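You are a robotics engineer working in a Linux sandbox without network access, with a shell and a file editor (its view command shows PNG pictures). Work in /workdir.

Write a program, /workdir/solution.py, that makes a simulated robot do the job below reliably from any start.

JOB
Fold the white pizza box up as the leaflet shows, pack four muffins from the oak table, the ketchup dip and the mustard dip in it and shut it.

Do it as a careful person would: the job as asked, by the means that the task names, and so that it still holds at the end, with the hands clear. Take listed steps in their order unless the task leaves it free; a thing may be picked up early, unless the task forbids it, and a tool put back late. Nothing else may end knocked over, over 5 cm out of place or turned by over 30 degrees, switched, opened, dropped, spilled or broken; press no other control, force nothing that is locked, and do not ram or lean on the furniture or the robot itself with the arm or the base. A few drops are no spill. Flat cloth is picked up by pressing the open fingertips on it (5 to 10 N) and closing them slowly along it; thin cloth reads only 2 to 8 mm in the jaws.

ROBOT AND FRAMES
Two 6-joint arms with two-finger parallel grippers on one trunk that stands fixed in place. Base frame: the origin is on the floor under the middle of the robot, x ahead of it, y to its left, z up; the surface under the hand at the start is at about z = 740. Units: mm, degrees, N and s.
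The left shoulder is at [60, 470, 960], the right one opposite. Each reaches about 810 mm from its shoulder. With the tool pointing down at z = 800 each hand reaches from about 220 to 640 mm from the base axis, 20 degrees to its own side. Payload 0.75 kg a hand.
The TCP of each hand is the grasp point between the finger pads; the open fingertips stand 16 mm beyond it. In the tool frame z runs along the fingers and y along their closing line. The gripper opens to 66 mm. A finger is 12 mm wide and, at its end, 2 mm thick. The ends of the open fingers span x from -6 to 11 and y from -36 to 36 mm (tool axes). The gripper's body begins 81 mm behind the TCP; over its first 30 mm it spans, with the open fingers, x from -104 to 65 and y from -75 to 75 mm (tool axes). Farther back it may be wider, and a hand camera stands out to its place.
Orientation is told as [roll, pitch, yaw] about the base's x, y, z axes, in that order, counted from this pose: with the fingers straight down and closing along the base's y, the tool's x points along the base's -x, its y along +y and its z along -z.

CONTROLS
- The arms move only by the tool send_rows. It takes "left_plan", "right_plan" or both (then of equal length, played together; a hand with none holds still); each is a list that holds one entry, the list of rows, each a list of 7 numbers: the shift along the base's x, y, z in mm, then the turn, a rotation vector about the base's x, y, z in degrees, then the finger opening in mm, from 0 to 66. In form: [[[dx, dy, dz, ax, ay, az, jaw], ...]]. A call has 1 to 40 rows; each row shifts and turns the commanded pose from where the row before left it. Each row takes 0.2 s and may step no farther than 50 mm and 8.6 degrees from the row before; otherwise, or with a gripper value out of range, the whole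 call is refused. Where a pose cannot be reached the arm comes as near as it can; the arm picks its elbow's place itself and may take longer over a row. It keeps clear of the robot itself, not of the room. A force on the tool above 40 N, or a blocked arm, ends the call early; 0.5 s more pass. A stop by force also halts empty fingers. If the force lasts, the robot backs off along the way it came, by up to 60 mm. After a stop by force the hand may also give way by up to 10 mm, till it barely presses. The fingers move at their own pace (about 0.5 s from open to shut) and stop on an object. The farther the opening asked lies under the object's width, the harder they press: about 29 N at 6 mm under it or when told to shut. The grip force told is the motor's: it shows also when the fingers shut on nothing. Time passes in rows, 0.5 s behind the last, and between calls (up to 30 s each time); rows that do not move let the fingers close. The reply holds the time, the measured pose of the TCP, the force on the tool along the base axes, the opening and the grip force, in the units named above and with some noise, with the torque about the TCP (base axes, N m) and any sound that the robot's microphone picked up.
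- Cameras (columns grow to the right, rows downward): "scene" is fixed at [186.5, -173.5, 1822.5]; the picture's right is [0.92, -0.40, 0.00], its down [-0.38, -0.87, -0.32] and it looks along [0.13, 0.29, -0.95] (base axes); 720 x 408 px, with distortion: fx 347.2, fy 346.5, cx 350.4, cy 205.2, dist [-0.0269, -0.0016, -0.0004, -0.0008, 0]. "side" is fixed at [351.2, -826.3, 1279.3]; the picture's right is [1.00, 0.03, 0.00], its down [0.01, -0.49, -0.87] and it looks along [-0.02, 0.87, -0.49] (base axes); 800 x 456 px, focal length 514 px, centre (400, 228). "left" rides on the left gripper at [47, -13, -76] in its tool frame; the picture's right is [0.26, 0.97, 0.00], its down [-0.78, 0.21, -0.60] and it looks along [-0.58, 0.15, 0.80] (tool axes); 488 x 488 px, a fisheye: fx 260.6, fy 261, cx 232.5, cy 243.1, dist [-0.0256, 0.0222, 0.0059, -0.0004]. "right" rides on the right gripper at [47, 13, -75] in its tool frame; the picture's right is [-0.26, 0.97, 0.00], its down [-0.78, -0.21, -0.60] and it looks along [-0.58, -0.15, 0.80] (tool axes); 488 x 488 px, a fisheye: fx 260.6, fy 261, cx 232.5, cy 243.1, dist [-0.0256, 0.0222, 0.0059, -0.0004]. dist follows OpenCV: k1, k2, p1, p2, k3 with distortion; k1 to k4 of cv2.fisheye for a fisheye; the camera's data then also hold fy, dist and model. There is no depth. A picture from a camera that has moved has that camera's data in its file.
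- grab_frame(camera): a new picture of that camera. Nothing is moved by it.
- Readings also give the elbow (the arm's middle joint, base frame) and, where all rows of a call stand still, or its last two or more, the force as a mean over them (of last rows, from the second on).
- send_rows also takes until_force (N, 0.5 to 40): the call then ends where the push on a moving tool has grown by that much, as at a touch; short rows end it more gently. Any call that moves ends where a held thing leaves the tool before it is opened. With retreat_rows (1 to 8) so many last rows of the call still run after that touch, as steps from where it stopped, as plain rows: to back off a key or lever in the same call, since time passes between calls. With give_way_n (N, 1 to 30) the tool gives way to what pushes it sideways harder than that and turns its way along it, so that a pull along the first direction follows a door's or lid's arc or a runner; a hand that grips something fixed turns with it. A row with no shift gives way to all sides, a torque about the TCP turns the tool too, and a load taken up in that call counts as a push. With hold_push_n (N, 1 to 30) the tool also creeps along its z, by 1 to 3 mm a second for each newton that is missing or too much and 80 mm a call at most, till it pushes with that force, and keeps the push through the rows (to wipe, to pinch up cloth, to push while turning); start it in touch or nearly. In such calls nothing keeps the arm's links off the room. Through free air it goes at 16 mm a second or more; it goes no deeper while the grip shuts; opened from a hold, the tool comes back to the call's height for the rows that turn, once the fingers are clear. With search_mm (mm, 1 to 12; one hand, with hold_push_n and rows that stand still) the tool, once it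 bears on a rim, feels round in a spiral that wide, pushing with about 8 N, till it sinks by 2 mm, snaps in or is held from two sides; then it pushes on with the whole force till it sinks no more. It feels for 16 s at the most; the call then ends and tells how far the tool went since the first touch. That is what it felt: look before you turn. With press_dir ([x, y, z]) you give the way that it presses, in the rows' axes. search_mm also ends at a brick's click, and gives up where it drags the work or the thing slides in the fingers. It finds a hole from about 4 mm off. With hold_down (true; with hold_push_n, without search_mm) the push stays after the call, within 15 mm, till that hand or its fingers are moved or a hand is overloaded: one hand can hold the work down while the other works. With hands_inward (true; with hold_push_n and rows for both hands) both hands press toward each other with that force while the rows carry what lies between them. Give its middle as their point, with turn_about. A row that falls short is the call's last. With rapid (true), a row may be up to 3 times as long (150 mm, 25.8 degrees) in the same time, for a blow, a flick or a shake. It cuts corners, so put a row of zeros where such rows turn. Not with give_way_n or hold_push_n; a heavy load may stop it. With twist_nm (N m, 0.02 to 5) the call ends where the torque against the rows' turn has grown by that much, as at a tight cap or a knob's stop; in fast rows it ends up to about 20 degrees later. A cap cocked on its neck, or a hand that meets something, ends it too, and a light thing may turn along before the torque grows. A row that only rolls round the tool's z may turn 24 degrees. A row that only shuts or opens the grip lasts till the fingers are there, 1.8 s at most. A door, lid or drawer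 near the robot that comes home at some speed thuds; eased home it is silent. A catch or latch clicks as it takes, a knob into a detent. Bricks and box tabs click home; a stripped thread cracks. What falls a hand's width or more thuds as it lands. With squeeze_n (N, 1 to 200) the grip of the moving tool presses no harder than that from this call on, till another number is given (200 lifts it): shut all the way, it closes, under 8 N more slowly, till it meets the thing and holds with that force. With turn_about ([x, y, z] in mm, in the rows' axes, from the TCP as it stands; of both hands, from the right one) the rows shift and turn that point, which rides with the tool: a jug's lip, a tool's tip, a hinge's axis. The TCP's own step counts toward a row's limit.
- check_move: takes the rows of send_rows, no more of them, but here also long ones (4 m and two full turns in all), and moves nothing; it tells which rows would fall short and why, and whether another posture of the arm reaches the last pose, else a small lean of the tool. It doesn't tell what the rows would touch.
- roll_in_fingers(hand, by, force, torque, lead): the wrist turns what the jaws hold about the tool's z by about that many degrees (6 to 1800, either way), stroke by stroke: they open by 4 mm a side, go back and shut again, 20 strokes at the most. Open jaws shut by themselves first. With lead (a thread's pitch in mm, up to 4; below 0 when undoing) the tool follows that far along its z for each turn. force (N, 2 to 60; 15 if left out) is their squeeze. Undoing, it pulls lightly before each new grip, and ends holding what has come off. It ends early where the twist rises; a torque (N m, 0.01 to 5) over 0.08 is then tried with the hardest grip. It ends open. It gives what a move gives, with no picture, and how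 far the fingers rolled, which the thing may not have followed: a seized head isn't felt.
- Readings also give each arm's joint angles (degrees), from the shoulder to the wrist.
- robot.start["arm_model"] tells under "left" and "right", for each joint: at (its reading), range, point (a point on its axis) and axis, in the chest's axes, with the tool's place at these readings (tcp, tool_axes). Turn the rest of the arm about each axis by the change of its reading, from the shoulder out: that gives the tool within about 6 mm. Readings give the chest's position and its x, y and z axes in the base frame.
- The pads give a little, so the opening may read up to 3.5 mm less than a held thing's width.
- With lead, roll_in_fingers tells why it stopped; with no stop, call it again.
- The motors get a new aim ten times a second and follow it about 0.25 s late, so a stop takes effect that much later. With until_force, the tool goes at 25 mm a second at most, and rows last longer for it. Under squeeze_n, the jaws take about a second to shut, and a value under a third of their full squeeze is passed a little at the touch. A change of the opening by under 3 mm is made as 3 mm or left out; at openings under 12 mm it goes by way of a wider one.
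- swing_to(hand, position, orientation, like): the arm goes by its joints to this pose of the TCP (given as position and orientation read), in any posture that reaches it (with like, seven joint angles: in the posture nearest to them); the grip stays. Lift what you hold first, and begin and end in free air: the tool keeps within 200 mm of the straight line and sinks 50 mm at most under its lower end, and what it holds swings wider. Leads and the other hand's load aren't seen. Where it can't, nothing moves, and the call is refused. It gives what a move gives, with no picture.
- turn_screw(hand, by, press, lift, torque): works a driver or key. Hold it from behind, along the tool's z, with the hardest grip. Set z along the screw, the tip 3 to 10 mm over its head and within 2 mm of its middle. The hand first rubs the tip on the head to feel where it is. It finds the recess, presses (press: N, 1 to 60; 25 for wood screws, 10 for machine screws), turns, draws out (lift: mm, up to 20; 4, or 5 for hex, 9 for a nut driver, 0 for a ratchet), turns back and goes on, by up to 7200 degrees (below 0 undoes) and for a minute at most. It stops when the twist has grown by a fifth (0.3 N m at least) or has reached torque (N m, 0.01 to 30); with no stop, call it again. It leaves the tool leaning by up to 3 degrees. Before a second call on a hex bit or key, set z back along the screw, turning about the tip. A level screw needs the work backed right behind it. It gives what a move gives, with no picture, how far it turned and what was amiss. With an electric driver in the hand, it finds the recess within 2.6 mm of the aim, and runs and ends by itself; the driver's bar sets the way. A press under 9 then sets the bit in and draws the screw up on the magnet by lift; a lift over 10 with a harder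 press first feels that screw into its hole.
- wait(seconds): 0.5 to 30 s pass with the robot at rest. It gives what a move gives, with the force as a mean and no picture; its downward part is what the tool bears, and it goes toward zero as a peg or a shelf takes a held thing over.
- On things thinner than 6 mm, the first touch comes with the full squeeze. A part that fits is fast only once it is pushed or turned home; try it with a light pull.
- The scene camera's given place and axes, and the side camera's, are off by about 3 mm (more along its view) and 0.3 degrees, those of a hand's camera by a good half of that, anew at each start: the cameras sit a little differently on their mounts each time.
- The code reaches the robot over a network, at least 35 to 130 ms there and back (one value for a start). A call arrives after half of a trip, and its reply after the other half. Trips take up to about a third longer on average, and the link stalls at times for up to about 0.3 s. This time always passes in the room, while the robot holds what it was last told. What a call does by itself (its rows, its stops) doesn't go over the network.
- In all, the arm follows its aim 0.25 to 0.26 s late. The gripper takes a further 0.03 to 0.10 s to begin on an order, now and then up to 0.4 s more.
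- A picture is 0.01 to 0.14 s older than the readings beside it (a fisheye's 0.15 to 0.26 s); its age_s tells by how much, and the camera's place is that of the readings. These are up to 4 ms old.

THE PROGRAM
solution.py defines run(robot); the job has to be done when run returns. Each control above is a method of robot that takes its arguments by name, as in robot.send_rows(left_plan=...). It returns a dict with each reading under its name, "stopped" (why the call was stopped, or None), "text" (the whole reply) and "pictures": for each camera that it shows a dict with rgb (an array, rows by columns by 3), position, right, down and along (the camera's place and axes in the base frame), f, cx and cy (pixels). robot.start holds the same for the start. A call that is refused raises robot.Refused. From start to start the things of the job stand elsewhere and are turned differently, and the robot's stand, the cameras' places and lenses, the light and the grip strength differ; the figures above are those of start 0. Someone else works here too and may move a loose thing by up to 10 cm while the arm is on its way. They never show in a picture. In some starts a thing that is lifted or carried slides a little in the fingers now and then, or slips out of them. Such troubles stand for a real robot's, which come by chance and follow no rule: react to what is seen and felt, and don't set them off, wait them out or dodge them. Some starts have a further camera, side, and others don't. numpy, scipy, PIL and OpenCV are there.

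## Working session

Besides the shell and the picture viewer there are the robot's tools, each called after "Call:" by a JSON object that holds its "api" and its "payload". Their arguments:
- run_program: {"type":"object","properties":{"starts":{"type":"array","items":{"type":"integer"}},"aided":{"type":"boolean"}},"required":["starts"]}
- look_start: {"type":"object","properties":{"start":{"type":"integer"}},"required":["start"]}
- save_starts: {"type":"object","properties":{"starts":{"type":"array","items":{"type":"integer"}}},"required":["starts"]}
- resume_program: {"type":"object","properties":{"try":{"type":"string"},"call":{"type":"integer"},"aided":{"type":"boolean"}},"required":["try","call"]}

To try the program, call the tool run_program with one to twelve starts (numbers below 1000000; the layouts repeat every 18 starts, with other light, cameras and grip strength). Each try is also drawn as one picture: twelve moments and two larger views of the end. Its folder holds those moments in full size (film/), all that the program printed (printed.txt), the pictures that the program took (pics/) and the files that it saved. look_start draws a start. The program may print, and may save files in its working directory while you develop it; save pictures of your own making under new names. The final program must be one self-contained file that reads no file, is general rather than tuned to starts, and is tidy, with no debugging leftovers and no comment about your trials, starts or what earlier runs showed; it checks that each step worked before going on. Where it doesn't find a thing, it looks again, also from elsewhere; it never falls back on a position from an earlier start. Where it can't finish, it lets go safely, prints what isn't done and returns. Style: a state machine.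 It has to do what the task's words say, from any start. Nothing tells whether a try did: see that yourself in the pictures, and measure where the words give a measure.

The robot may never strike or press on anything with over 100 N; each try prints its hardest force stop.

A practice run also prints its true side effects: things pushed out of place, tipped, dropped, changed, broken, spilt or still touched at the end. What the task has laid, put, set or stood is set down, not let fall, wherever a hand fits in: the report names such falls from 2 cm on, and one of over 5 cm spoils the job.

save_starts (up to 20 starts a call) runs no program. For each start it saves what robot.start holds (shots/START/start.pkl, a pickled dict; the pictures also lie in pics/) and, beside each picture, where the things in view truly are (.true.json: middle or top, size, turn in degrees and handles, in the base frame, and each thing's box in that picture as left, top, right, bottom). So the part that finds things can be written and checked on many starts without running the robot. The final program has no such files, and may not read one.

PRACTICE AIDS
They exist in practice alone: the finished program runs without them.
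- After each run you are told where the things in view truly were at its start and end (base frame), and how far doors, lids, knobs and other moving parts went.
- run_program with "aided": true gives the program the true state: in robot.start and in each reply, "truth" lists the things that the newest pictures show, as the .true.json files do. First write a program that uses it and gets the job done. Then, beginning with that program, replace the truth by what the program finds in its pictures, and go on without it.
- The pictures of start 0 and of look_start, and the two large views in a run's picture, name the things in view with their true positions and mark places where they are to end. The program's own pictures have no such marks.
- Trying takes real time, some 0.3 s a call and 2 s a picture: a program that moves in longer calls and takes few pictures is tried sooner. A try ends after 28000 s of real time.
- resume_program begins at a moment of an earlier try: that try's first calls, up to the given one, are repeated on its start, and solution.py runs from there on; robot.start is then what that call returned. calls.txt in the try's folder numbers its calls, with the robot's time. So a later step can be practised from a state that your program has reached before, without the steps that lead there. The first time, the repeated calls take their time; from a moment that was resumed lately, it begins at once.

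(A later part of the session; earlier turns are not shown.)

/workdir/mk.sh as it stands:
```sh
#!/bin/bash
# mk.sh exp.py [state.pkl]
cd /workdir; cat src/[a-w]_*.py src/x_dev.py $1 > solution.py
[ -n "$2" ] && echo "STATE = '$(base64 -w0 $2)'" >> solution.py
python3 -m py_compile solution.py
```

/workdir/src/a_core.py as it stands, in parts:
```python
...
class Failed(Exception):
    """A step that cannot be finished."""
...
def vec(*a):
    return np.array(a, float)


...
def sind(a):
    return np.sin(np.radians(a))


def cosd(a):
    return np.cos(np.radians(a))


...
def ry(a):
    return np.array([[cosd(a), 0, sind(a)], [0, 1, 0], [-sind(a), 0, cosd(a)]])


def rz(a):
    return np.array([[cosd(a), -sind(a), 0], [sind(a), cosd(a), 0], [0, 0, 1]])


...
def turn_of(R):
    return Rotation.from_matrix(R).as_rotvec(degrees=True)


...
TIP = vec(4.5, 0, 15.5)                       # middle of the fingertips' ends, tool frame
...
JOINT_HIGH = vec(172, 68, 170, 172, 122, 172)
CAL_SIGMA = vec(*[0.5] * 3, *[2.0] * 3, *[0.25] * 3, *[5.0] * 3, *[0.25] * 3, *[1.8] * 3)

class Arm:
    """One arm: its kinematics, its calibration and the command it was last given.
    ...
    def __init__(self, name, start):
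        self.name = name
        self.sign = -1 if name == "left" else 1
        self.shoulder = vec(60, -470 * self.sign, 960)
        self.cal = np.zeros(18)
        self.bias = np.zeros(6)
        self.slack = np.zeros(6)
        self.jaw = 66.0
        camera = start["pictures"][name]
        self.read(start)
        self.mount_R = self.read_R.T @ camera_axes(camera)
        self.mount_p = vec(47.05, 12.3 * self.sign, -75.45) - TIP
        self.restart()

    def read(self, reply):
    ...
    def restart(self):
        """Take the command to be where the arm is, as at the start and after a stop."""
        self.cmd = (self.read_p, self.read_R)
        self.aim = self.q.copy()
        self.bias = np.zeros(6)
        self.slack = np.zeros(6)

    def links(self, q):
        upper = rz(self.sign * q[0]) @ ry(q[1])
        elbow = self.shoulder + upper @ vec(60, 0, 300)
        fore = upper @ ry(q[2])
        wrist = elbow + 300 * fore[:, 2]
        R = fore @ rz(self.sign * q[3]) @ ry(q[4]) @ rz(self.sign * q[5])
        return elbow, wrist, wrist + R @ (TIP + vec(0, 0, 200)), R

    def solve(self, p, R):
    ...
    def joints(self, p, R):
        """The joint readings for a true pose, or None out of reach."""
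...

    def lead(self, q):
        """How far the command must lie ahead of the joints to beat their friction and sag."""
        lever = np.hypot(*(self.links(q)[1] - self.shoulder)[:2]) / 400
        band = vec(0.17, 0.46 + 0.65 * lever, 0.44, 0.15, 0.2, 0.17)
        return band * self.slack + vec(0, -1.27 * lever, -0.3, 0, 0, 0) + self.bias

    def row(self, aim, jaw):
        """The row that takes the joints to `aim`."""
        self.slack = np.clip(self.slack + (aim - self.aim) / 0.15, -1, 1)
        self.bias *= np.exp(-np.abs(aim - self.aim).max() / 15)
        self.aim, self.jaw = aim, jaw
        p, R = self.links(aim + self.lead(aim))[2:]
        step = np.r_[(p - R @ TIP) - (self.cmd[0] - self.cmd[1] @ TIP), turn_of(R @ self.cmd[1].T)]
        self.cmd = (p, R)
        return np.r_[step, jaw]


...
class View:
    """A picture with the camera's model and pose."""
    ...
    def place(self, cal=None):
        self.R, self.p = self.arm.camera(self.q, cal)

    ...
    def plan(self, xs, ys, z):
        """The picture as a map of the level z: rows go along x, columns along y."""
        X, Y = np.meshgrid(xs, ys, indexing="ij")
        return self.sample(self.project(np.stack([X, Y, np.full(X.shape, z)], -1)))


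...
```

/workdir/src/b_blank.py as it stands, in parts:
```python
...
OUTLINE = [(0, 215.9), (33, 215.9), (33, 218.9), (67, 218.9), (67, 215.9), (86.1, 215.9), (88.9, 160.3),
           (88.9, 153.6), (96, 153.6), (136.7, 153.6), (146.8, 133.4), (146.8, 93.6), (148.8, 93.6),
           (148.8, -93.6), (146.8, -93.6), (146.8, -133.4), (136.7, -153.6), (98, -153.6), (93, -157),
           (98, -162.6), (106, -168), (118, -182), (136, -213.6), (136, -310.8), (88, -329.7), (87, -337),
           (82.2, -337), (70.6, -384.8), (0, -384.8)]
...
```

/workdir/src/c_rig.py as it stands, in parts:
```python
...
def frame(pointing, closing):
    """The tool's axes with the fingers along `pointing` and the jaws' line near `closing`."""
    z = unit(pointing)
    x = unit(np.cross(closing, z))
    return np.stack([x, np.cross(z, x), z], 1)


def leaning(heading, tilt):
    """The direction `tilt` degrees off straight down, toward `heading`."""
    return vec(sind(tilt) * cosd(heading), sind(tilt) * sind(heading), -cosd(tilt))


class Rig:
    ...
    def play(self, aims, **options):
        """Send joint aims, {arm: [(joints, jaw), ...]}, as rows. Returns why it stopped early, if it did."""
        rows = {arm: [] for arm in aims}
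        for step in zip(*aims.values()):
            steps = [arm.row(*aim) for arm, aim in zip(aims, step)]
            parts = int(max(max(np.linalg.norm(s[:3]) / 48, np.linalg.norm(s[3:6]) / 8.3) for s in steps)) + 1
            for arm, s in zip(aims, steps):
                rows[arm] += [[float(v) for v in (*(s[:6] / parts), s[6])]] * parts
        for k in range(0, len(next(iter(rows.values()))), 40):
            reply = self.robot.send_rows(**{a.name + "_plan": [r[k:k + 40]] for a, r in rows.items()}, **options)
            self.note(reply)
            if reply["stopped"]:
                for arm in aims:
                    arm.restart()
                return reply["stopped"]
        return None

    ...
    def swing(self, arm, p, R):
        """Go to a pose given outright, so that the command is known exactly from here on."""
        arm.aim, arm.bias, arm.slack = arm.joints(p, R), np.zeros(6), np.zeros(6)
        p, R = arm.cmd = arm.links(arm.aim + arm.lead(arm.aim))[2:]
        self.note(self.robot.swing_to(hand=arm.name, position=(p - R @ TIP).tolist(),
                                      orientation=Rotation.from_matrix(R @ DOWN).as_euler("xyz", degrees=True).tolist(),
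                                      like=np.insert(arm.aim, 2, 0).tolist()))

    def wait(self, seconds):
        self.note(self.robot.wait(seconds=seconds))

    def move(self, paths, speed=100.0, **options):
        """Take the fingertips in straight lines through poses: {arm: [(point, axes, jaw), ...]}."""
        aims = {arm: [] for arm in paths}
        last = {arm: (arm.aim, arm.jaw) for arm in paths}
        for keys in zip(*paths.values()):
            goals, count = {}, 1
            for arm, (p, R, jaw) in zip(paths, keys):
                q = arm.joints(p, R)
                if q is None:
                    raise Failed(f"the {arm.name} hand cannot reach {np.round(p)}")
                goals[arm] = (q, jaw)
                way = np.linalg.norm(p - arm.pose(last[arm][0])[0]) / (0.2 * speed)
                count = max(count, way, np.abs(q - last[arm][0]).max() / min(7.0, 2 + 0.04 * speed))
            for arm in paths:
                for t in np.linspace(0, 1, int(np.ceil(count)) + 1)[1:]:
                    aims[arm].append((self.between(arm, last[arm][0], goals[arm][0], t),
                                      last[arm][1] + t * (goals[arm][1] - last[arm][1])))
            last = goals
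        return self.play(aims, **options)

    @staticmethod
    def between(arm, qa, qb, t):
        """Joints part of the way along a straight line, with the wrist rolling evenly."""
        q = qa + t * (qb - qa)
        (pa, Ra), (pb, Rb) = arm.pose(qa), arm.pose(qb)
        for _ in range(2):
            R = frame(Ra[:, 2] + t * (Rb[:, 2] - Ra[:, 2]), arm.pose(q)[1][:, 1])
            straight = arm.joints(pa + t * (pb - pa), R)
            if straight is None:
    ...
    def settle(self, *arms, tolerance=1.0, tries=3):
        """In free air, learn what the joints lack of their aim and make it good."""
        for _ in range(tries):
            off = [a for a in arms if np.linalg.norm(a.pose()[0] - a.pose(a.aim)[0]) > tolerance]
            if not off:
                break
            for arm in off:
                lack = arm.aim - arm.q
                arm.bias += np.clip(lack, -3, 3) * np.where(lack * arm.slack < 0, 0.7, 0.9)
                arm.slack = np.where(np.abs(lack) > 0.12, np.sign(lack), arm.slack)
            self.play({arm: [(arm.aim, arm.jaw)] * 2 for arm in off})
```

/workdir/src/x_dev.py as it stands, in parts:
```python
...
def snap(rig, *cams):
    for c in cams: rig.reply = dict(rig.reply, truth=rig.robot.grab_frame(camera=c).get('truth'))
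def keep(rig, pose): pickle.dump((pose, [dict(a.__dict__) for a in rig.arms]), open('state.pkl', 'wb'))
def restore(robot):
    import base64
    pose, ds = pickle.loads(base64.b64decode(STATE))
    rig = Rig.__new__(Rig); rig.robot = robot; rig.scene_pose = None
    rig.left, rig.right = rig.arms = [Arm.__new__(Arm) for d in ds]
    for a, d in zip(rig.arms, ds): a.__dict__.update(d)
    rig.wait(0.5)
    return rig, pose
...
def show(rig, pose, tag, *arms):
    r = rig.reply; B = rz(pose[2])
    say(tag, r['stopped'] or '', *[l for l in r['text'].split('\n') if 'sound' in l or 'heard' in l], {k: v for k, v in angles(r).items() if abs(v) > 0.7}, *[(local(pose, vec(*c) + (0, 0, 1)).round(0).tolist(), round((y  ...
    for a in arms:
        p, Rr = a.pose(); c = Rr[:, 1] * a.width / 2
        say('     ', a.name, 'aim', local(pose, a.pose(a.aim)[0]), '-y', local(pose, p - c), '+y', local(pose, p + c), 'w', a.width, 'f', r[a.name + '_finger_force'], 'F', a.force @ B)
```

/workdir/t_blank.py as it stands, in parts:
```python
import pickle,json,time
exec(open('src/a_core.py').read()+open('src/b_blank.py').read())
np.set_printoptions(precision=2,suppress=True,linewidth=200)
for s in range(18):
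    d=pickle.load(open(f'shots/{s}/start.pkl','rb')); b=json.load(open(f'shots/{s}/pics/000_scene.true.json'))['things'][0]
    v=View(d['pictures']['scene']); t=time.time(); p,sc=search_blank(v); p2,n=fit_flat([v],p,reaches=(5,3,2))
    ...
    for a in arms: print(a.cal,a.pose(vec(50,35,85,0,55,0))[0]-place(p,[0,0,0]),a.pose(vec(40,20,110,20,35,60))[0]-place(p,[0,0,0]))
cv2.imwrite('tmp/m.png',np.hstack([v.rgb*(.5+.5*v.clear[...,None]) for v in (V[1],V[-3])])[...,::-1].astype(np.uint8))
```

```bash
cd /workdir; cat > t.py <<'EOF'
import pickle, sys
exec(open('src/a_core.py').read())
np.set_printoptions(precision=2, suppress=True, linewidth=200)
REC=pickle.load(open('runs/016_start12/rec.pkl','rb'))
a=Arm.__new__(Arm); a.sign=-1; a.shoulder=vec(60,-470*a.sign,960); a.cal=np.zeros(18)
for t,ds in REC[:26]:
    cmd,q,w=ds[0]
    def tcp(q): p,R=a.links(q)[2:]; return p-R@TIP,R
    p,R=tcp(q)
    J=np.stack([np.r_[(tcp(q+dq*.01)[0]-p)/1000,np.radians(turn_of(tcp(q+dq*.01)[1]@R.T))]/np.radians(.01) for dq in np.eye(6)],1)
    print(t,'at',a.links(q)[2].round(1),'e',a.solve(*cmd)-q,'F',w[:3],'tau',-J.T@w)
EOF
python3 t.py
```

```text
66.8 at [298.3 431.3 929.9] e [ 0.15 -1.28 -0.21 -0.26  0.2  -0.01] F [ 3.9  0.3 -1.2] tau [ 0.25 -0.22  0.9   0.11  0.78 -0.03]
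70.6 at [478.  501.2 749.1] e [ 0.08  0.14 -0.29  0.16  0.04  0.08] F [2.3 0.8 3.2] tau [ 0.3   1.64  1.48  0.05  0.3  -0.03]
71.8 at [478.2 501.4 740.4] e [ 0.08  1.43 -0.55  0.35 -1.05 -0.19] F [-13.5  -0.5  24.5] tau [ 0.29  7.09 -1.13 -0.   -3.16 -0.07]
73.3 at [478.3 501.5 740.3] e [ 0.1   1.4  -0.52  0.35 -1.05 -0.18] F [-16.1  -0.4  25.5] tau [ 0.44  7.19 -1.81  0.04 -3.48 -0.1 ]
74.3 at [480.  501.7 740.9] e [ 0.29  1.97 -2.34  0.22 -0.73  0.25] F [2.8 0.1 3.5] tau [-0.07  1.81  1.64  0.    0.31  0.02]
75.7 at [479.9 501.6 741.1] e [0.36 1.35 0.   0.48 0.85 0.09] F [ 3.5  2.9 10.9] tau [1.02 5.48 3.96 0.49 0.94 0.1 ]
77.1 at [480.5 502.3 740.7] e [-0.77  1.57 -1.49  0.07  0.12 -0.61] F [-16.2  -5.   12.9] tau [-1.55  2.09 -4.28 -0.53 -3.27 -0.05]
78.4 at [480.9 501.1 740.7] e [ 1.26  0.45 -0.67  1.04  0.34 -0.22] F [ 2.7  9.7 12.1] tau [4.   5.35 3.45 1.35 0.22 0.05]
80.0 at [483.5 500.8 823.8] e [-0.07 -1.7  -0.77  0.11  0.88 -0.05] F [-1.6 -1.3 -5.7] tau [-0.49 -2.49 -1.91 -0.15 -0.22 -0.02]
82.4 at [483.4 496.1 756.5] e [-0.06  0.89 -0.18  0.06 -0.39  0.28] F [-4.2  0.4  4.2] tau [ 0.36  0.81 -1.01 -0.11 -1.1  -0.03]
83.5 at [485.3 496.1 741.6] e [-0.17  1.18 -0.73  0.46 -0.69 -0.21] F [-14.4   0.9  11.9] tau [ 0.76  1.92 -3.72 -0.52 -3.12 -0.01]
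85.1 at [485.9 496.2 741.8] e [-0.16  1.19 -0.7   0.55 -0.6  -0.18] F [-12.    1.   11.2] tau [ 0.74  2.1  -2.9  -0.34 -2.72  0.  ]
86.3 at [492.1 495.1 741.6] e [-0.48  1.22 -0.89  0.64 -0.35 -0.44] F [-16.7  -0.2  11.7] tau [ 0.22  1.54 -4.46 -0.7  -3.36  0.04]
87.8 at [483.4 495.8 742. ] e [-0.05 -1.16  0.6   0.88  0.13 -0.43] F [12.5 -0.9 -2.2] tau [-0.56  1.52  4.59  0.77  2.13 -0.01]
89.2 at [486.6 500.  741.8] e [-0.84  1.43 -0.97  0.34  0.4  -0.31] F [-14.   -4.   12.1] tau [-1.36  2.33 -3.14 -0.96 -2.44  0.  ]
90.8 at [486.5 495.2 741.8] e [ 0.68  1.23 -0.9   1.46  0.17  0.06] F [-8.9  5.7  8.9] tau [ 2.53  1.88 -2.13  0.47 -2.33  0.04]
92.4 at [485.4 496.7 826.7] e [-0.42 -1.54 -0.54  0.51  0.39 -0.43] F [ 0.4 -0.7 -5.8] tau [-0.37 -2.23 -1.03 -0.42  0.46 -0.01]
96.3 at [482.7 500.  754.7] e [-0.17  0.76  0.1  -0.49 -0.04 -0.1 ] F [1.9 0.5 4.5] tau [ 0.    2.1   1.61 -0.27  0.03  0.06]
97.5 at [480.9 501.1 741.4] e [ 0.04  1.58 -0.83  0.39 -0.71 -0.98] F [-17.2  -3.3  15.7] tau [-0.76  2.87 -4.31  0.62 -3.12 -0.02]
99.0 at [481.7 501.  741.2] e [-0.01  1.5  -0.7   0.39 -0.68 -1.13] F [-15.8  -3.3  14.1] tau [-0.83  2.49 -4.04  0.53 -2.93 -0.02]
100.2 at [489.  502.1 741.5] e [ 0.46  1.64 -1.06 -0.34  0.03 -0.39] F [-17.6   0.9  14.9] tau [ 0.94  2.65 -4.19  0.95 -2.78 -0.01]
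101.6 at [477.9 501.6 741.7] e [-0.06 -0.75  0.38 -0.73 -0.12 -0.22] F [10.7  3.  -3.1] tau [ 0.74  0.93  4.05 -0.54  1.75  0.08]
103.0 at [480.  504.3 741.1] e [-0.31  1.56 -1.16 -1.06 -0.49  0.16] F [-18.9  -5.8  17.2] tau [-1.56  3.   -5.    0.36 -3.82 -0.15]
104.3 at [484.9 496.3 741.7] e [ 0.56 -0.62  0.1  -0.51  0.21  0.2 ] F [6.5 5.7 0.1] tau [ 2.04  1.4   3.08 -0.07  1.44  0.07]
105.9 at [481.8 501.7 822. ] e [ 0.1  -1.82 -0.61 -1.03  0.53  0.61] F [-1.4  0.  -6.1] tau [ 0.14 -2.54 -1.87  0.46  0.03 -0.01]
109.5 at [482.6 502.8 823.7] e [ 0.2  -1.67 -0.46 -0.92  0.44  0.57] F [ 1.  -0.6 -5.2] tau [-0.19 -1.95 -0.88  0.11  0.27 -0.04]
```

```bash
cd /workdir; python3 - <<'EOF'
s=open('src/a_core.py').read()
s=s.replace("CAL_SIGMA =","STIFFNESS = vec(150, 250, 230, 60, 150, 30)    # N m per radian\nCAL_SIGMA =")
old=s[s.index("    def lead(self, q):"):s.index("        p, R = self.links(aim + self.lead(aim))[2:]")]
new='''    def torque(self, q, force):
        """The joint torques with which the fingertips exert this force."""
        tip = self.links(q)[2]
        return np.array([(self.links(q + 0.01 * d)[2] - tip) @ force for d in np.eye(6)]) / np.radians(10)

    def lead(self, q):
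        """How far the command must lie ahead of the joints to beat their friction and sag, and to push."""
        lever = np.hypot(*(self.links(q)[1] - self.shoulder)[:2]) / 400
        band = vec(0.17, 0.46 + 0.65 * lever, 0.44, 0.15, 0.2, 0.17)
        return band * self.slack + vec(0, -1.27 * lever, -0.3, 0, 0, 0) + self.bias + self.strain

    def row(self, aim, jaw, push):
        """The row that takes the joints to `aim`, where the fingertips exert the force `push`."""
        strain = np.degrees(self.torque(aim, push) / STIFFNESS) if push.any() else np.zeros(6)
        self.slack = np.clip(self.slack + (aim - self.aim + 0.5 * (strain - self.strain)) / 0.15, -1, 1)
        self.bias *= np.exp(-np.abs(aim - self.aim).max() / 15)
        self.aim, self.jaw, self.push, self.strain = aim, jaw, push, strain
'''
s=s.replace(old,new)
s=s.replace('''        self.bias = np.zeros(6)
        self.slack = np.zeros(6)

    def links''','''        self.bias, self.slack, self.strain, self.push = np.zeros(6), np.zeros(6), np.zeros(6), np.zeros(3)

    def links''')
s=s.replace('''        self.bias = np.zeros(6)
        self.slack = np.zeros(6)
        self.jaw = 66.0''','''        self.jaw = 66.0''')
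open('src/a_core.py','w').write(s)
s=open('src/c_rig.py').read()
old=s[s.index("    def move(self"):s.index("    @staticmethod")]
new='''    def move(self, paths, speed=100.0, **options):
        """Take the fingertips in straight lines through poses: {arm: [(point, axes, jaw[, push]), ...]}."""
        aims = {arm: [] for arm in paths}
        last = {arm: (arm.aim, arm.jaw, arm.push) for arm in paths}
        for keys in zip(*paths.values()):
            goals, count = {}, 1
            for arm, (p, R, jaw, *push) in zip(paths, keys):
                q = arm.joints(p, R)
                if q is None:
                    raise Failed(f"the {arm.name} hand cannot reach {np.round(p)}")
                goals[arm] = (q, jaw, vec(*push[0]) if push else np.zeros(3))
                way = np.linalg.norm(p - arm.pose(last[arm][0])[0]) / (0.2 * speed)
                count = max(count, way, np.abs(q - last[arm][0]).max() / min(7.0, 2 + 0.04 * speed),
                            np.linalg.norm(goals[arm][2] - last[arm][2]) / 4)
            for arm in paths:
                (qa, ja, fa), (qb, jb, fb) = last[arm], goals[arm]
                for t in np.linspace(0, 1, int(np.ceil(count)) + 1)[1:]:
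                    aims[arm].append((self.between(arm, qa, qb, t), ja + t * (jb - ja), fa + t * (fb - fa)))
            last = goals
        return self.play(aims, **options)

'''
s=s.replace(old,new)
s=s.replace("{arm: [(arm.aim, arm.jaw)] * 2 for arm in off}","{arm: [(arm.aim, arm.jaw, arm.push)] * 2 for arm in off}")
s=s.replace("        arm.aim, arm.bias, arm.slack = arm.joints(p, R), np.zeros(6), np.zeros(6)\n","        arm.restart()\n        arm.aim = arm.joints(p, R)\n")
open('src/c_rig.py','w').write(s)
s=open('src/x_dev.py').read()
s=s.replace("for a, d in zip(rig.arms, ds): a.__dict__.update(d)","for a, d in zip(rig.arms, ds): a.strain = np.zeros(6); a.push = np.zeros(3); a.__dict__.update(d)")
open('src/x_dev.py','w').write(s)
EOF
cat > exp.py <<'EOF'
def run(robot):
    rig, pose = restore(robot); L, R = rig.arms
    B = rz(pose[2]); W = lambda *p: place(pose, p)
    Rh = B @ frame(leaning(50, 30), (-0.77, 0.64, 0))
    rig.move({R: [(W(20, -60, 80), Rh, 0), (W(20, -60, 10), Rh, 0)]}); show(rig, pose, 'over', R)
    rig.move({R: [(W(20, -60, 3.5), Rh, 0), (W(20, -60, 3.5), Rh, 0, (0, 0, -15))]}, speed=20); show(rig, pose, 'hold', R)
    def outer(x, z, tilt, jaw, push=(0, 0, 0), y=40):
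        Rl = B @ ry(tilt) @ frame((0, 0, -1), (1, 0, 0))
        return (W(x, y, z) - Rl[:, 1] * jaw / 2, Rl, jaw, B @ push)
    rig.move({L: [outer(155, 80, 10, 50), outer(155, 6, 10, 50)]}); show(rig, pose, 'over', L)
    rig.move({L: [outer(155, -2, 10, 50), outer(155, -2, 10, 50, (0, 0, -4))]}, speed=20); show(rig, pose, 'down', L)
    rig.move({L: [outer(149, -2, 10, 50, (-4, 0, -3))]}, speed=10); show(rig, pose, 'in', L)
    rig.move({L: [outer(149, -2, 10, 50, (-7, 0, -1))]}, speed=10); show(rig, pose, 'in', L)
    for a in (3, 6, 10, 15, 20, 30, 40, 50):
        rig.move({L: [outer(91.5 + 57.3 * cosd(a), -2 + 57.3 * sind(a), 10, 50, (-7 * cosd(a), 0, -7 * sind(a)))]}, speed=10); show(rig, pose, f'arc {a}', L)
    snap(rig, 'side', 'left', 'right')
    rig.move({L: [outer(165, 45, 0, 66), outer(165, 100, 0, 66)]}, speed=30); show(rig, pose, 'away', L)
    snap(rig, 'side', 'left'); rig.wait(10); show(rig, pose, 'wait')
    keep(rig, pose)
EOF
./mk.sh exp.py runs/011_start12/state.pkl
```

```text
(no output)
```

Call:
{"api": "resume_program", "payload": {"try": "011_start12", "call": 29, "aided": true}}

```text
start 12: the program ran to its end; ended at 108 s after 22 calls; force stops 0; side effects: sale box is still touched; picture: runs/017_start12/film.png
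truly, at the start (base frame, mm): white pizza box middle [385.0, 121.0, 741.0], turned -164.0 degrees; muffin middle [571.0, 278.0, 756.0], turned 50.0 degrees; white pizza box inside top [385.0, 119.0, 743.0], turned -164.0 degrees; muffin middle [573.0, 392.0, 756.0], turned 145.0 degrees; muffin middle [393.0, 402.0, 756.0], turned 9.0 degrees; muffin middle [299.0, 394.0, 756.0], turned -26.0 degrees; ketchup dip middle [334.0, -292.0, 755.0], turned -6.0 degrees; mustard dip middle [317.0, -419.0, 755.0], turned 23.0 degrees; white pizza box left front ear middle [466.0, 272.0, 741.0], turned to -0.0 degrees (shut 90.0, open 0.0); white pizza box inner wall middle [333.0, 302.0, 741.0], turned to -0.0 degrees (shut 90.0, open 0.0); white pizza box wall top middle [341.0, 272.0, 741.0], turned to -0.0 degrees (shut 90.0, open 0.0); white pizza box right back ear middle [304.0, -30.0, 741.0], turned to 0.0 degrees (shut 90.0, open 0.0); white pizza box front wall middle [350.0, 241.0, 741.0], turned to -0.0 degrees (shut 90.0, open 0.0); white pizza box right side middle [270.0, 87.0, 741.0], turned to 0.0 degrees (shut 90.0, open 0.0); white pizza box back wall middle [420.0, 0.0, 741.0], turned to -0.0 degrees (shut 90.0, open 0.0); white pizza box right lid wing middle [349.0, -149.0, 741.0], turned to 0.0 degrees (shut 90.0, open 0.0)
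truly, at the end (base frame, mm): white pizza box middle [382.0, 120.0, 741.0], turned -163.0 degrees; muffin middle [571.0, 278.0, 756.0], turned 50.0 degrees; white pizza box inside top [382.0, 118.0, 743.0], turned -163.0 degrees; muffin middle [573.0, 392.0, 756.0], turned 145.0 degrees; muffin middle [393.0, 402.0, 756.0], turned 9.0 degrees; muffin middle [299.0, 394.0, 756.0], turned -26.0 degrees; ketchup dip middle [334.0, -292.0, 755.0], turned -6.0 degrees; mustard dip middle [317.0, -419.0, 755.0], turned 23.0 degrees; white pizza box back wall middle [419.0, 0.0, 742.0], turned to 0.1 degrees (shut 90.0, open 0.0); white pizza box left back ear middle [533.0, 38.0, 742.0], turned to 0.1 degrees (shut 90.0, open 0.0); white pizza box left side middle [497.0, 156.0, 742.0], turned to 0.2 degrees (shut 90.0, open 0.0); white pizza box right back ear middle [304.0, -33.0, 742.0], turned to 0.1 degrees (shut 90.0, open 0.0); white pizza box right side middle [267.0, 84.0, 742.0], turned to 0.1 degrees (shut 90.0, open 0.0); white pizza box left front ear middle [460.0, 273.0, 742.0], turned to -0.0 degrees (shut 90.0, open 0.0); white pizza box lid middle [455.0, -114.0, 742.0], turned to -0.1 degrees (shut 90.0, open 0.0); white pizza box front wall middle [345.0, 240.0, 742.0], turned to 0.1 degrees (shut 90.0, open 0.0)
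truly, parts that move: white pizza box left front ear turns from 90 (shut) to 0 (open) degrees: -0 at the start, -0 to -0 on the way, -0 at the end; white pizza box inner wall turns from 90 (shut) to 0 (open) degrees: -0 at the start, -0 to -0 on the way, -0 at the end; white pizza box wall top turns from 90 (shut) to 0 (open) degrees: -0 at the start, -0 to -0 on the way, -0 at the end; white pizza box right back ear turns from 90 (shut) to 0 (open) degrees: 0 at the start, 0 to 0.1 on the way, 0.1 at the end; white pizza box front wall turns from 90 (shut) to 0 (open) degrees: -0 at the start, -0 to 0.1 on the way, 0.1 at the end; white pizza box right side turns from 90 (shut) to 0 (open) degrees: 0 at the start, 0 to 0.1 on the way, 0.1 at the end; white pizza box back wall turns from 90 (shut) to 0 (open) degrees: -0 at the start, -0 to 0.1 on the way, 0.1 at the end; white pizza box right lid wing turns from 90 (shut) to 0 (open) degrees: 0 at the start, 0 to 0 on the way, 0 at the end
```

```bash
cd /workdir; cat runs/017_start12/log.txt
```

```text
over  {} ([-1.0, -0.0, -1.0], 0, 0)
      right aim [ 20. -60.  10.] -y [ 17.  -61.9   5.8] +y [ 17.  -61.9   5.8] w 0.0 f 19.6 F [-11.6  -8.7   3.6]
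hold  {} ([-1.0, -0.0, -1.0], 0, 0)
      right aim [ 20.  -60.    3.5] -y [ 19.7 -60.2   2.7] +y [ 19.7 -60.2   2.7] w 0.0 f 19.1 F [11.4  8.1 17.5]
over  {} ([-1.0, -0.0, -1.0], 0, 0)
      left aim [130.4  40.   10.3] -y [104.8  41.5  13.8] +y [154.   41.6   4.9] w 50.0 f 0.1 F [-3.6  4.5  1.8]
down  {} ([-1.0, -0.0, -1.0], 0, 0)
      left aim [130.4  40.    2.3] -y [105.4  40.6   7.1] +y [154.2  40.6  -1.5] w 49.6 f 0.0 F [-0.6  1.8  9.9]
in  {} ([-1.0, -0.0, -1.0], 0, 0)
      left aim [124.4  40.    2.3] -y [98.4 39.1  7.3] +y [148.   39.1  -1.4] w 50.4 f 0.6 F [13.  -9.7 -1.3]
in  {} ([-1.0, -0.0, -1.0], 0, 0)
      left aim [124.4  40.    2.3] -y [97.3 39.2  7.6] +y [147.7  39.2  -1.2] w 51.2 f 2.9 F [ 17.5 -11.1  -2.9]
arc 3  {} ([-2.0, -1.0, -1.0], 0, 0)
      left aim [124.1  40.    5.3] -y [96.4 39.7  8.3] +y [146.8  39.7  -0.8] w 51.2 f 4.3 F [13.9 -7.8 -4.7]
arc 6  {'left side': 3.4} ([-2.0, -1.0, -1.0], 0, 0)
      left aim [123.9  40.    8.3] -y [95.9 39.9 11.1] +y [146.3  39.9   2. ] w 51.2 f 3.8 F [ 17.1 -10.1  -5.9]
arc 10  {'left side': 6.6} ([-3.0, -0.0, -1.0], 1, 0)
      left aim [123.3  40.   12.3] -y [94.9 40.6 14.2] +y [145.3  40.6   5.1] w 51.2 f 3.7 F [ 17.5 -11.6  -6.6]
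arc 15  {} ([-4.0, -0.0, -1.0], 1, 0)
      left aim [122.2  40.   17.2] -y [84.1 36.8 18.1] +y [133.2  36.4   8.4] w 50.0 f 0.1 F [ 7.4 -7.8 -4.9]
arc 20  {} ([-4.0, -0.0, -1.0], 1, 0)
      left aim [120.7  40.   21.9] -y [83.4 36.9 21.7] +y [132.5  36.5  11.9] w 50.0 f 0.1 F [ 10.6 -11.6  -5. ]
arc 30  {} ([-4.0, -0.0, -1.0], 1, 0)
      left aim [116.5  40.   31. ] -y [81.1 37.8 30.2] +y [130.1  37.5  20.4] w 50.0 f 0.1 F [ 11.3 -11.   -4.7]
arc 40  {} ([-4.0, -0.0, -1.0], 1, 0)
      left aim [110.8  40.   39.2] -y [75.7 39.6 36.3] +y [124.7  39.2  26.4] w 50.0 f 0.0 F [ 10.3 -12.4  -3.9]
arc 50  {} ([-4.0, -0.0, -1.0], 1, 0)
      left aim [103.7  40.   46.2] -y [70.1 40.3 43.4] +y [119.1  40.   33.5] w 50.0 f 0.0 F [  9.6 -10.1  -3.8]
away  {} ([-4.0, -0.0, -1.0], 1, 0)
      left aim [132.  40. 100.] -y [ 98.6  39.7 101. ] +y [164.6  39.8 101.1] w 66.0 f 0.1 F [-0.3  2.3 -4.4]
wait  {} ([-4.0, -0.0, -1.0], 1, 0)
```

```bash
cd /workdir; cat > exp.py <<'EOF'
def run(robot):
    rig, pose = restore(robot); L, R = rig.arms
    B = rz(pose[2]); W = lambda *p: place(pose, p)
    Rh = B @ frame(leaning(50, 30), (-0.77, 0.64, 0))
    rig.move({R: [(W(20, -50, 80), Rh, 0), (W(20, -50, 10), Rh, 0)]})
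    rig.move({R: [(W(20, -50, 3.5), Rh, 0), (W(20, -50, 3.5), Rh, 0, (0, 0, -24))]}, speed=20); show(rig, pose, 'hold', R)
    def outer(x, z, tilt, jaw, push=(0, 0, 0), y=-10):
        Rl = B @ ry(tilt) @ frame((0, 0, -1), (1, 0, 0))
        return (W(x, y, z) - Rl[:, 1] * jaw / 2, Rl, jaw, B @ push)
    T = 5
    rig.move({L: [outer(155, 80, T, 50), outer(155, 6, T, 50)]})
    rig.move({L: [outer(155, -2, T, 50), outer(155, -2, T, 50, (0, 0, -4))]}, speed=20); show(rig, pose, 'down', L)
    rig.move({L: [outer(149, -2, T, 50, (-6, 0, -4))]}, speed=10); show(rig, pose, 'in', L)
    rig.move({L: [outer(149, -2, T, 50, (-15, 0, -2))]}, speed=10); show(rig, pose, 'in', L)
    for a in (3, 6, 9, 12, 15, 20, 25, 30, 40, 50):
        rig.move({L: [outer(91.5 + 57.3 * cosd(a), -2 + 57.3 * sind(a), T, 50, (-15 * cosd(a) - 2 * sind(a), 0, -15 * sind(a) + 2 * cosd(a)))]}, speed=10); show(rig, pose, f'arc {a}', L)
    snap(rig, 'side', 'left', 'right')
    rig.move({L: [outer(165, 45, 0, 66), outer(165, 100, 0, 66)]}, speed=30); show(rig, pose, 'away', L)
    snap(rig, 'side', 'left'); rig.wait(10); show(rig, pose, 'wait')
    keep(rig, pose)
EOF
./mk.sh exp.py runs/011_start12/state.pkl
```

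```text
(no output)
```

Call:
{"api": "resume_program", "payload": {"try": "011_start12", "call": 29, "aided": true}}

```text
start 12: the program ran to its end; ended at 112 s after 24 calls; force stops 0; side effects: sale box is still touched; picture: runs/018_start12/film.png
truly, at the start (base frame, mm): white pizza box middle [385.0, 121.0, 741.0], turned -164.0 degrees; muffin middle [571.0, 278.0, 756.0], turned 50.0 degrees; white pizza box inside top [385.0, 119.0, 743.0], turned -164.0 degrees; muffin middle [573.0, 392.0, 756.0], turned 145.0 degrees; muffin middle [393.0, 402.0, 756.0], turned 9.0 degrees; muffin middle [299.0, 394.0, 756.0], turned -26.0 degrees; ketchup dip middle [334.0, -292.0, 755.0], turned -6.0 degrees; mustard dip middle [317.0, -419.0, 755.0], turned 23.0 degrees; white pizza box left front ear middle [466.0, 272.0, 741.0], turned to -0.0 degrees (shut 90.0, open 0.0); white pizza box inner wall middle [333.0, 302.0, 741.0], turned to -0.0 degrees (shut 90.0, open 0.0); white pizza box wall top middle [341.0, 272.0, 741.0], turned to -0.0 degrees (shut 90.0, open 0.0); white pizza box right back ear middle [304.0, -30.0, 741.0], turned to 0.0 degrees (shut 90.0, open 0.0); white pizza box front wall middle [350.0, 241.0, 741.0], turned to -0.0 degrees (shut 90.0, open 0.0); white pizza box right side middle [270.0, 87.0, 741.0], turned to 0.0 degrees (shut 90.0, open 0.0); white pizza box back wall middle [420.0, 0.0, 741.0], turned to -0.0 degrees (shut 90.0, open 0.0); white pizza box right lid wing middle [349.0, -149.0, 741.0], turned to 0.0 degrees (shut 90.0, open 0.0)
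truly, at the end (base frame, mm): white pizza box middle [377.0, 121.0, 741.0], turned -161.0 degrees; muffin middle [571.0, 278.0, 756.0], turned 50.0 degrees; white pizza box inside top [377.0, 119.0, 743.0], turned -161.0 degrees; muffin middle [573.0, 392.0, 756.0], turned 145.0 degrees; muffin middle [393.0, 402.0, 756.0], turned 9.0 degrees; muffin middle [299.0, 394.0, 756.0], turned -26.0 degrees; ketchup dip middle [334.0, -292.0, 755.0], turned -6.0 degrees; mustard dip middle [317.0, -419.0, 755.0], turned 23.0 degrees; white pizza box back wall middle [417.0, 2.0, 741.0], turned to 0.1 degrees (shut 90.0, open 0.0); white pizza box left side middle [490.0, 159.0, 747.0], turned to 11.7 degrees (shut 90.0, open 0.0); white pizza box left back ear middle [529.0, 43.0, 747.0], turned to 0.1 degrees (shut 90.0, open 0.0); white pizza box right side middle [263.0, 83.0, 742.0], turned to 0.1 degrees (shut 90.0, open 0.0); white pizza box right back ear middle [302.0, -34.0, 742.0], turned to 0.1 degrees (shut 90.0, open 0.0); white pizza box front wall middle [337.0, 240.0, 742.0], turned to 0.3 degrees (shut 90.0, open 0.0); white pizza box left front ear middle [451.0, 275.0, 747.0], turned to -0.0 degrees (shut 90.0, open 0.0); white pizza box lid middle [455.0, -112.0, 742.0], turned to -0.1 degrees (shut 90.0, open 0.0)
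truly, parts that move: white pizza box left front ear turns from 90 (shut) to 0 (open) degrees: -0 at the start, -0 to -0 on the way, -0 at the end; white pizza box inner wall turns from 90 (shut) to 0 (open) degrees: -0 at the start, -0 to -0 on the way, -0 at the end; white pizza box wall top turns from 90 (shut) to 0 (open) degrees: -0 at the start, -0 to -0 on the way, -0 at the end; white pizza box right back ear turns from 90 (shut) to 0 (open) degrees: 0 at the start, 0 to 0.1 on the way, 0.1 at the end; white pizza box front wall turns from 90 (shut) to 0 (open) degrees: -0 at the start, -0 to 0.3 on the way, 0.3 at the end; white pizza box right side turns from 90 (shut) to 0 (open) degrees: 0 at the start, 0 to 0.1 on the way, 0.1 at the end; white pizza box back wall turns from 90 (shut) to 0 (open) degrees: -0 at the start, -0 to 0.2 on the way, 0.1 at the end; white pizza box right lid wing turns from 90 (shut) to 0 (open) degrees: 0 at the start, 0 to 0 on the way, 0 at the end
```

```bash
cd /workdir; cat runs/018_start12/log.txt
```

```text
hold  {} ([-1.0, -0.0, -1.0], 0, 0)
      right aim [ 20.  -50.    3.5] -y [ 20.2 -50.1   2.7] +y [ 20.2 -50.1   2.7] w 0.0 f 19.1 F [ 1.4  1.  25.8]
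down  {} ([-1.0, -0.0, -1.0], 0, 0)
      left aim [130.1 -10.    0.2] -y [104.4  -8.6   2.3] +y [154.2  -8.7  -2. ] w 50.0 f 0.2 F [ 1.1 -1.5  9.5]
in  {} ([-1.0, -0.0, -1.0], 0, 0)
      left aim [124.1 -10.    0.2] -y [ 97.2 -10.1   2.6] +y [147.8 -10.1  -1.9] w 50.8 f 2.0 F [12.6 -8.5 -2.4]
in  {} ([-1.0, 0.0, -1.0], 0, 0)
      left aim [124.1 -10.    0.2] -y [ 94.2 -10.    3.3] +y [146.8  -9.9  -1.6] w 52.8 f 7.1 F [ 26.4 -13.7  -3.4]
arc 3  {'left side': 2.3} ([-3.0, -0.0, -1.0], 1, 0)
      left aim [123.8 -10.    3.2] -y [92.8 -9.3  5.5] +y [145.3  -9.    0.3] w 52.8 f 6.2 F [ 25.5 -11.4  -4.9]
arc 6  {'left side': 6.1} ([-3.0, -0.0, -1.0], 1, 0)
      left aim [123.6 -10.    6.2] -y [92.3 -9.2  9.3] +y [144.9  -9.    4.3] w 52.8 f 7.1 F [21.1 -7.3 -5.5]
arc 9  {'left side': 6.6} ([-4.0, -0.0, -1.0], 1, 0)
      left aim [123.2 -10.    9.1] -y [91.5 -8.6  9.8] +y [144.5  -8.5   4.6] w 53.2 f 8.3 F [19.1 -2.9 -5.3]
arc 12  {'left side': 7.9} ([-4.0, -0.0, -1.0], 1, 0)
      left aim [122.6 -10.   12.1] -y [91.3 -8.5 11.2] +y [143.9  -8.4   6. ] w 52.8 f 7.5 F [22.4 -7.3 -5.9]
arc 15  {'left side': 10.3} ([-4.0, -0.0, -1.0], 1, 0)
      left aim [121.9 -10.   15. ] -y [90.7 -8.4 13.7] +y [143.7  -8.2   8.4] w 53.2 f 7.9 F [19.6 -4.  -6.2]
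arc 20  {'left side': 13.2} ([-5.0, 0.0, -1.0], 1, 0)
      left aim [120.4 -10.   19.8] -y [90.  -8.  16.5] +y [142.5  -7.7  11.2] w 52.8 f 6.9 F [ 25.2 -12.6  -6.1]
arc 25  {'left side': 19.6} ([-5.0, 0.0, -1.0], 1, 0)
      left aim [118.5 -10.   24.4] -y [88.1 -8.2 22.6] +y [140.7  -7.9  17.3] w 52.8 f 7.3 F [ 25.  -12.1  -4.3]
arc 30  {'left side': 24.2} ([-5.0, 0.0, -1.0], 1, 0)
      left aim [116.2 -10.   28.8] -y [86.2 -8.  27.1] +y [138.8  -7.7  21.9] w 52.8 f 6.8 F [ 24.6 -12.5  -2.7]
arc 40  {'left side': 31.4} ([-6.0, 0.0, -1.0], 1, 0)
      left aim [110.5 -10.   37. ] -y [82.2 -6.1 33.3] +y [134.8  -6.   28.2] w 52.8 f 6.8 F [ 25.8 -15.8  -2.9]
arc 50  {'left side': 31.4} ([-8.0, 2.0, -1.0], 3, 0)
      left aim [103.4 -10.   44.1] -y [79.7 -2.6 33.2] +y [132.2  -2.   28. ] w 52.8 f 6.4 F [ 28.3 -15.   -6.3]
away  {'left side': 11.7} ([-8.0, 2.0, -1.0], 3, 0)
      left aim [132. -10. 100.] -y [101.4  -8.9 100.1] +y [167.   -8.6 100.3] w 65.6 f 0.1 F [ 1.6 -1.4 -4.3]
wait  {'left side': 11.7} ([-8.0, 2.0, -1.0], 3, 0)
```

```bash
cd /workdir
cat > plan.py <<'EOF'
import pickle,sys
exec(open('src/a_core.py').read()); exec(open('src/b_blank.py').read())
ims=[]
shape=np.array(OUTLINE+[(-x,y) for x,y in OUTLINE[::-1]])
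for s in range(18):
    st=pickle.load(open(f'shots/{s}/start.pkl','rb')); v=View(st['pictures']['scene'])
    xs=np.arange(760,100,-3.);ys=np.arange(620,-640,-3.)
    rgb,_=v.plan(xs,ys,741); im=np.ascontiguousarray(rgb[...,::-1].clip(0,255).astype(np.uint8))
    px=lambda P:np.stack([(620-P[...,1])/3,(760-P[...,0])/3],-1).round().astype(np.int32)
    cv2.polylines(im,[px(shape+(370,10))],True,(255,0,0),1)
    for x in (200,500,600): cv2.line(im,(0,(760-x)//3),(12,(760-x)//3),(0,255,0),1)
    cv2.putText(im,str(s),(20,20),0,.6,(0,255,255),2)
    ims.append(im)
cv2.imwrite('tmp/m.png',np.vstack([np.hstack(ims[i:i+3]) for i in range(0,18,3)]))
EOF
python3 plan.py
```

```text
(no output)
```

View /workdir/tmp/m.png

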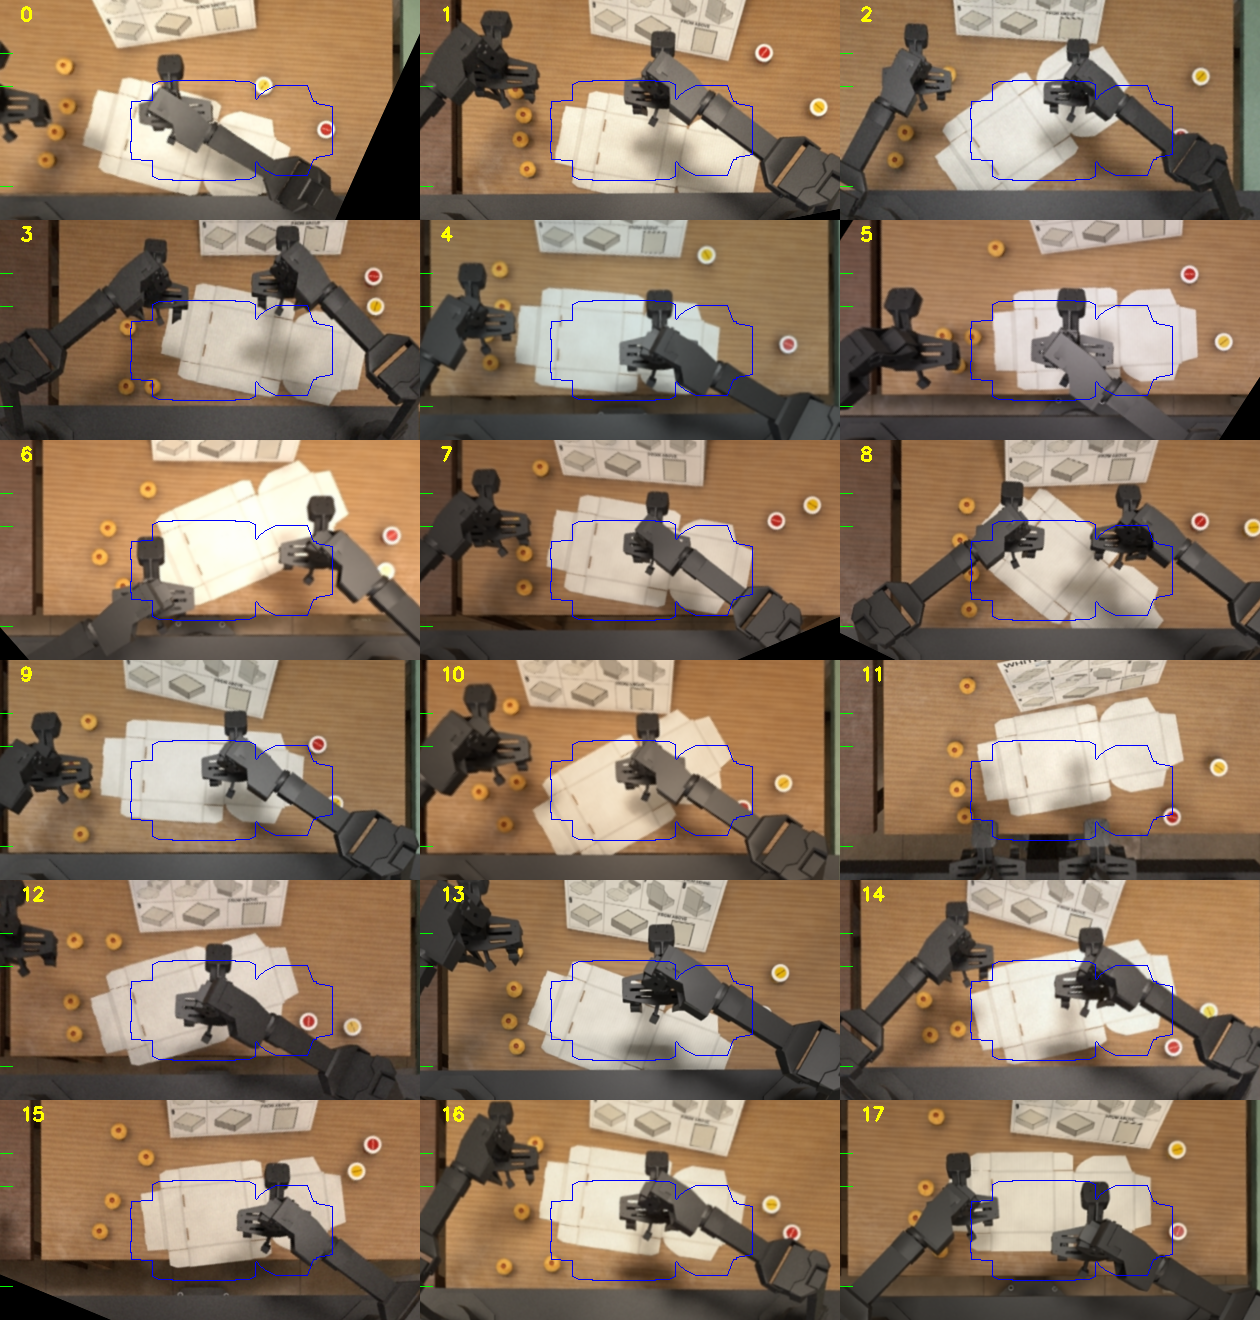

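```bash
cd /workdir; for s in $(seq 0 17); do [ -f shots/$s/pics/000_side.png ] && echo -n "$s "; done; echo; tail -1 runs/018_start12/calls.txt
cat > exp.py <<'EOF'
def run(robot):
    rig, pose = restore(robot); L, R = rig.arms
    pose = vec(377.5, 121, 19.2)
    B = rz(pose[2]); W = lambda *p: place(pose, p)
    def outer(x, z, p, jaw, push=(0, 0, 0), y=40):
        Rl = B @ frame(p, np.cross(p, (0, 1, 0)))
        return (W(x, y, z) - Rl[:, 1] * jaw / 2, Rl, jaw, B @ push)
    p = (-0.4, -0.4, -0.8)
    rig.move({L: [outer(160, 60, p, 66), outer(160, 3, p, 66)]}); show(rig, pose, 'down', L)
    rig.move({L: [outer(143, 3, p, 66)]}, speed=20); show(rig, pose, 'in', L)
    for a in (15, 25, 35, 45, 55, 65, 75):
        rig.move({L: [outer(91.5 + 46 * cosd(a), -2 + 46 * sind(a), p, 66, (-3 * sind(a), 0, 3 * cosd(a)))]}, speed=20); show(rig, pose, f'arc {a}', L)
    snap(rig, 'side', 'left', 'right')
    p = (0, -0.3, -0.95)
    for x in (130, 110, 104, 98, 93, 88, 83, 78, 83, 88, 93, 98, 110):
        rig.move({L: [outer(x, 42, p, 66)]}, speed=20); show(rig, pose, f'x {x}', L)
    snap(rig, 'side', 'left'); rig.wait(10); show(rig, pose, 'wait'); rig.wait(30); show(rig, pose, 'wait')
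    keep(rig, pose)
EOF
./mk.sh exp.py runs/018_start12/state.pkl
```

```text
0 1 2 3 4 5 6 7 8 9 10 11 12 13 14 15 16 17 
53 111.6 s wait
```

Call:
{"api": "resume_program", "payload": {"try": "018_start12", "call": 53, "aided": true}}

```text
start 12: the program ran to its end; ended at 181 s after 30 calls; force stops 0; side effects: sale box is still touched; sale box left side is still touched; picture: runs/019_start12/film.png
truly, at the start (base frame, mm): white pizza box middle [385.0, 121.0, 741.0], turned -164.0 degrees; muffin middle [571.0, 278.0, 756.0], turned 50.0 degrees; white pizza box inside top [385.0, 119.0, 743.0], turned -164.0 degrees; muffin middle [573.0, 392.0, 756.0], turned 145.0 degrees; muffin middle [393.0, 402.0, 756.0], turned 9.0 degrees; muffin middle [299.0, 394.0, 756.0], turned -26.0 degrees; ketchup dip middle [334.0, -292.0, 755.0], turned -6.0 degrees; mustard dip middle [317.0, -419.0, 755.0], turned 23.0 degrees; white pizza box left front ear middle [466.0, 272.0, 741.0], turned to -0.0 degrees (shut 90.0, open 0.0); white pizza box inner wall middle [333.0, 302.0, 741.0], turned to -0.0 degrees (shut 90.0, open 0.0); white pizza box wall top middle [341.0, 272.0, 741.0], turned to -0.0 degrees (shut 90.0, open 0.0); white pizza box right back ear middle [304.0, -30.0, 741.0], turned to 0.0 degrees (shut 90.0, open 0.0); white pizza box front wall middle [350.0, 241.0, 741.0], turned to -0.0 degrees (shut 90.0, open 0.0); white pizza box right side middle [270.0, 87.0, 741.0], turned to 0.0 degrees (shut 90.0, open 0.0); white pizza box back wall middle [420.0, 0.0, 741.0], turned to -0.0 degrees (shut 90.0, open 0.0); white pizza box right lid wing middle [349.0, -149.0, 741.0], turned to 0.0 degrees (shut 90.0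, open 0.0)
truly, at the end (base frame, mm): white pizza box middle [377.0, 120.0, 741.0], turned -161.0 degrees; muffin middle [571.0, 278.0, 756.0], turned 50.0 degrees; white pizza box inside top [377.0, 119.0, 743.0], turned -161.0 degrees; muffin middle [573.0, 392.0, 756.0], turned 145.0 degrees; muffin middle [393.0, 402.0, 756.0], turned 9.0 degrees; muffin middle [299.0, 394.0, 756.0], turned -26.0 degrees; ketchup dip middle [334.0, -292.0, 755.0], turned -6.0 degrees; mustard dip middle [317.0, -419.0, 755.0], turned 23.0 degrees; white pizza box left side middle [473.0, 153.0, 768.0], turned to 68.6 degrees (shut 90.0, open 0.0); white pizza box back wall middle [417.0, 2.0, 741.0], turned to 0.1 degrees (shut 90.0, open 0.0); white pizza box left front ear middle [434.0, 269.0, 768.0], turned to -0.0 degrees (shut 90.0, open 0.0); white pizza box left back ear middle [512.0, 37.0, 768.0], turned to 0.1 degrees (shut 90.0, open 0.0); white pizza box front wall middle [337.0, 239.0, 742.0], turned to 0.2 degrees (shut 90.0, open 0.0); white pizza box right side middle [263.0, 82.0, 742.0], turned to 0.1 degrees (shut 90.0, open 0.0); white pizza box wall top middle [326.0, 269.0, 742.0], turned to -0.0 degrees (shut 90.0, open 0.0); white pizza box right back ear middle [302.0, -34.0, 742.0], turned to 0.1 degrees (shut 90.0, open 0.0)
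truly, parts that move: white pizza box left front ear turns from 90 (shut) to 0 (open) degrees: -0 at the start, -0 to -0 on the way, -0 at the end; white pizza box inner wall turns from 90 (shut) to 0 (open) degrees: -0 at the start, -0 to -0 on the way, -0 at the end; white pizza box wall top turns from 90 (shut) to 0 (open) degrees: -0 at the start, -0 to -0 on the way, -0 at the end; white pizza box right back ear turns from 90 (shut) to 0 (open) degrees: 0 at the start, 0 to 0.1 on the way, 0.1 at the end; white pizza box front wall turns from 90 (shut) to 0 (open) degrees: -0 at the start, -0 to 0.3 on the way, 0.2 at the end; white pizza box right side turns from 90 (shut) to 0 (open) degrees: 0 at the start, 0 to 0.1 on the way, 0.1 at the end; white pizza box back wall turns from 90 (shut) to 0 (open) degrees: -0 at the start, -0 to 0.2 on the way, 0.1 at the end; white pizza box right lid wing turns from 90 (shut) to 0 (open) degrees: 0 at the start, 0 to 0 on the way, 0 at the end
```

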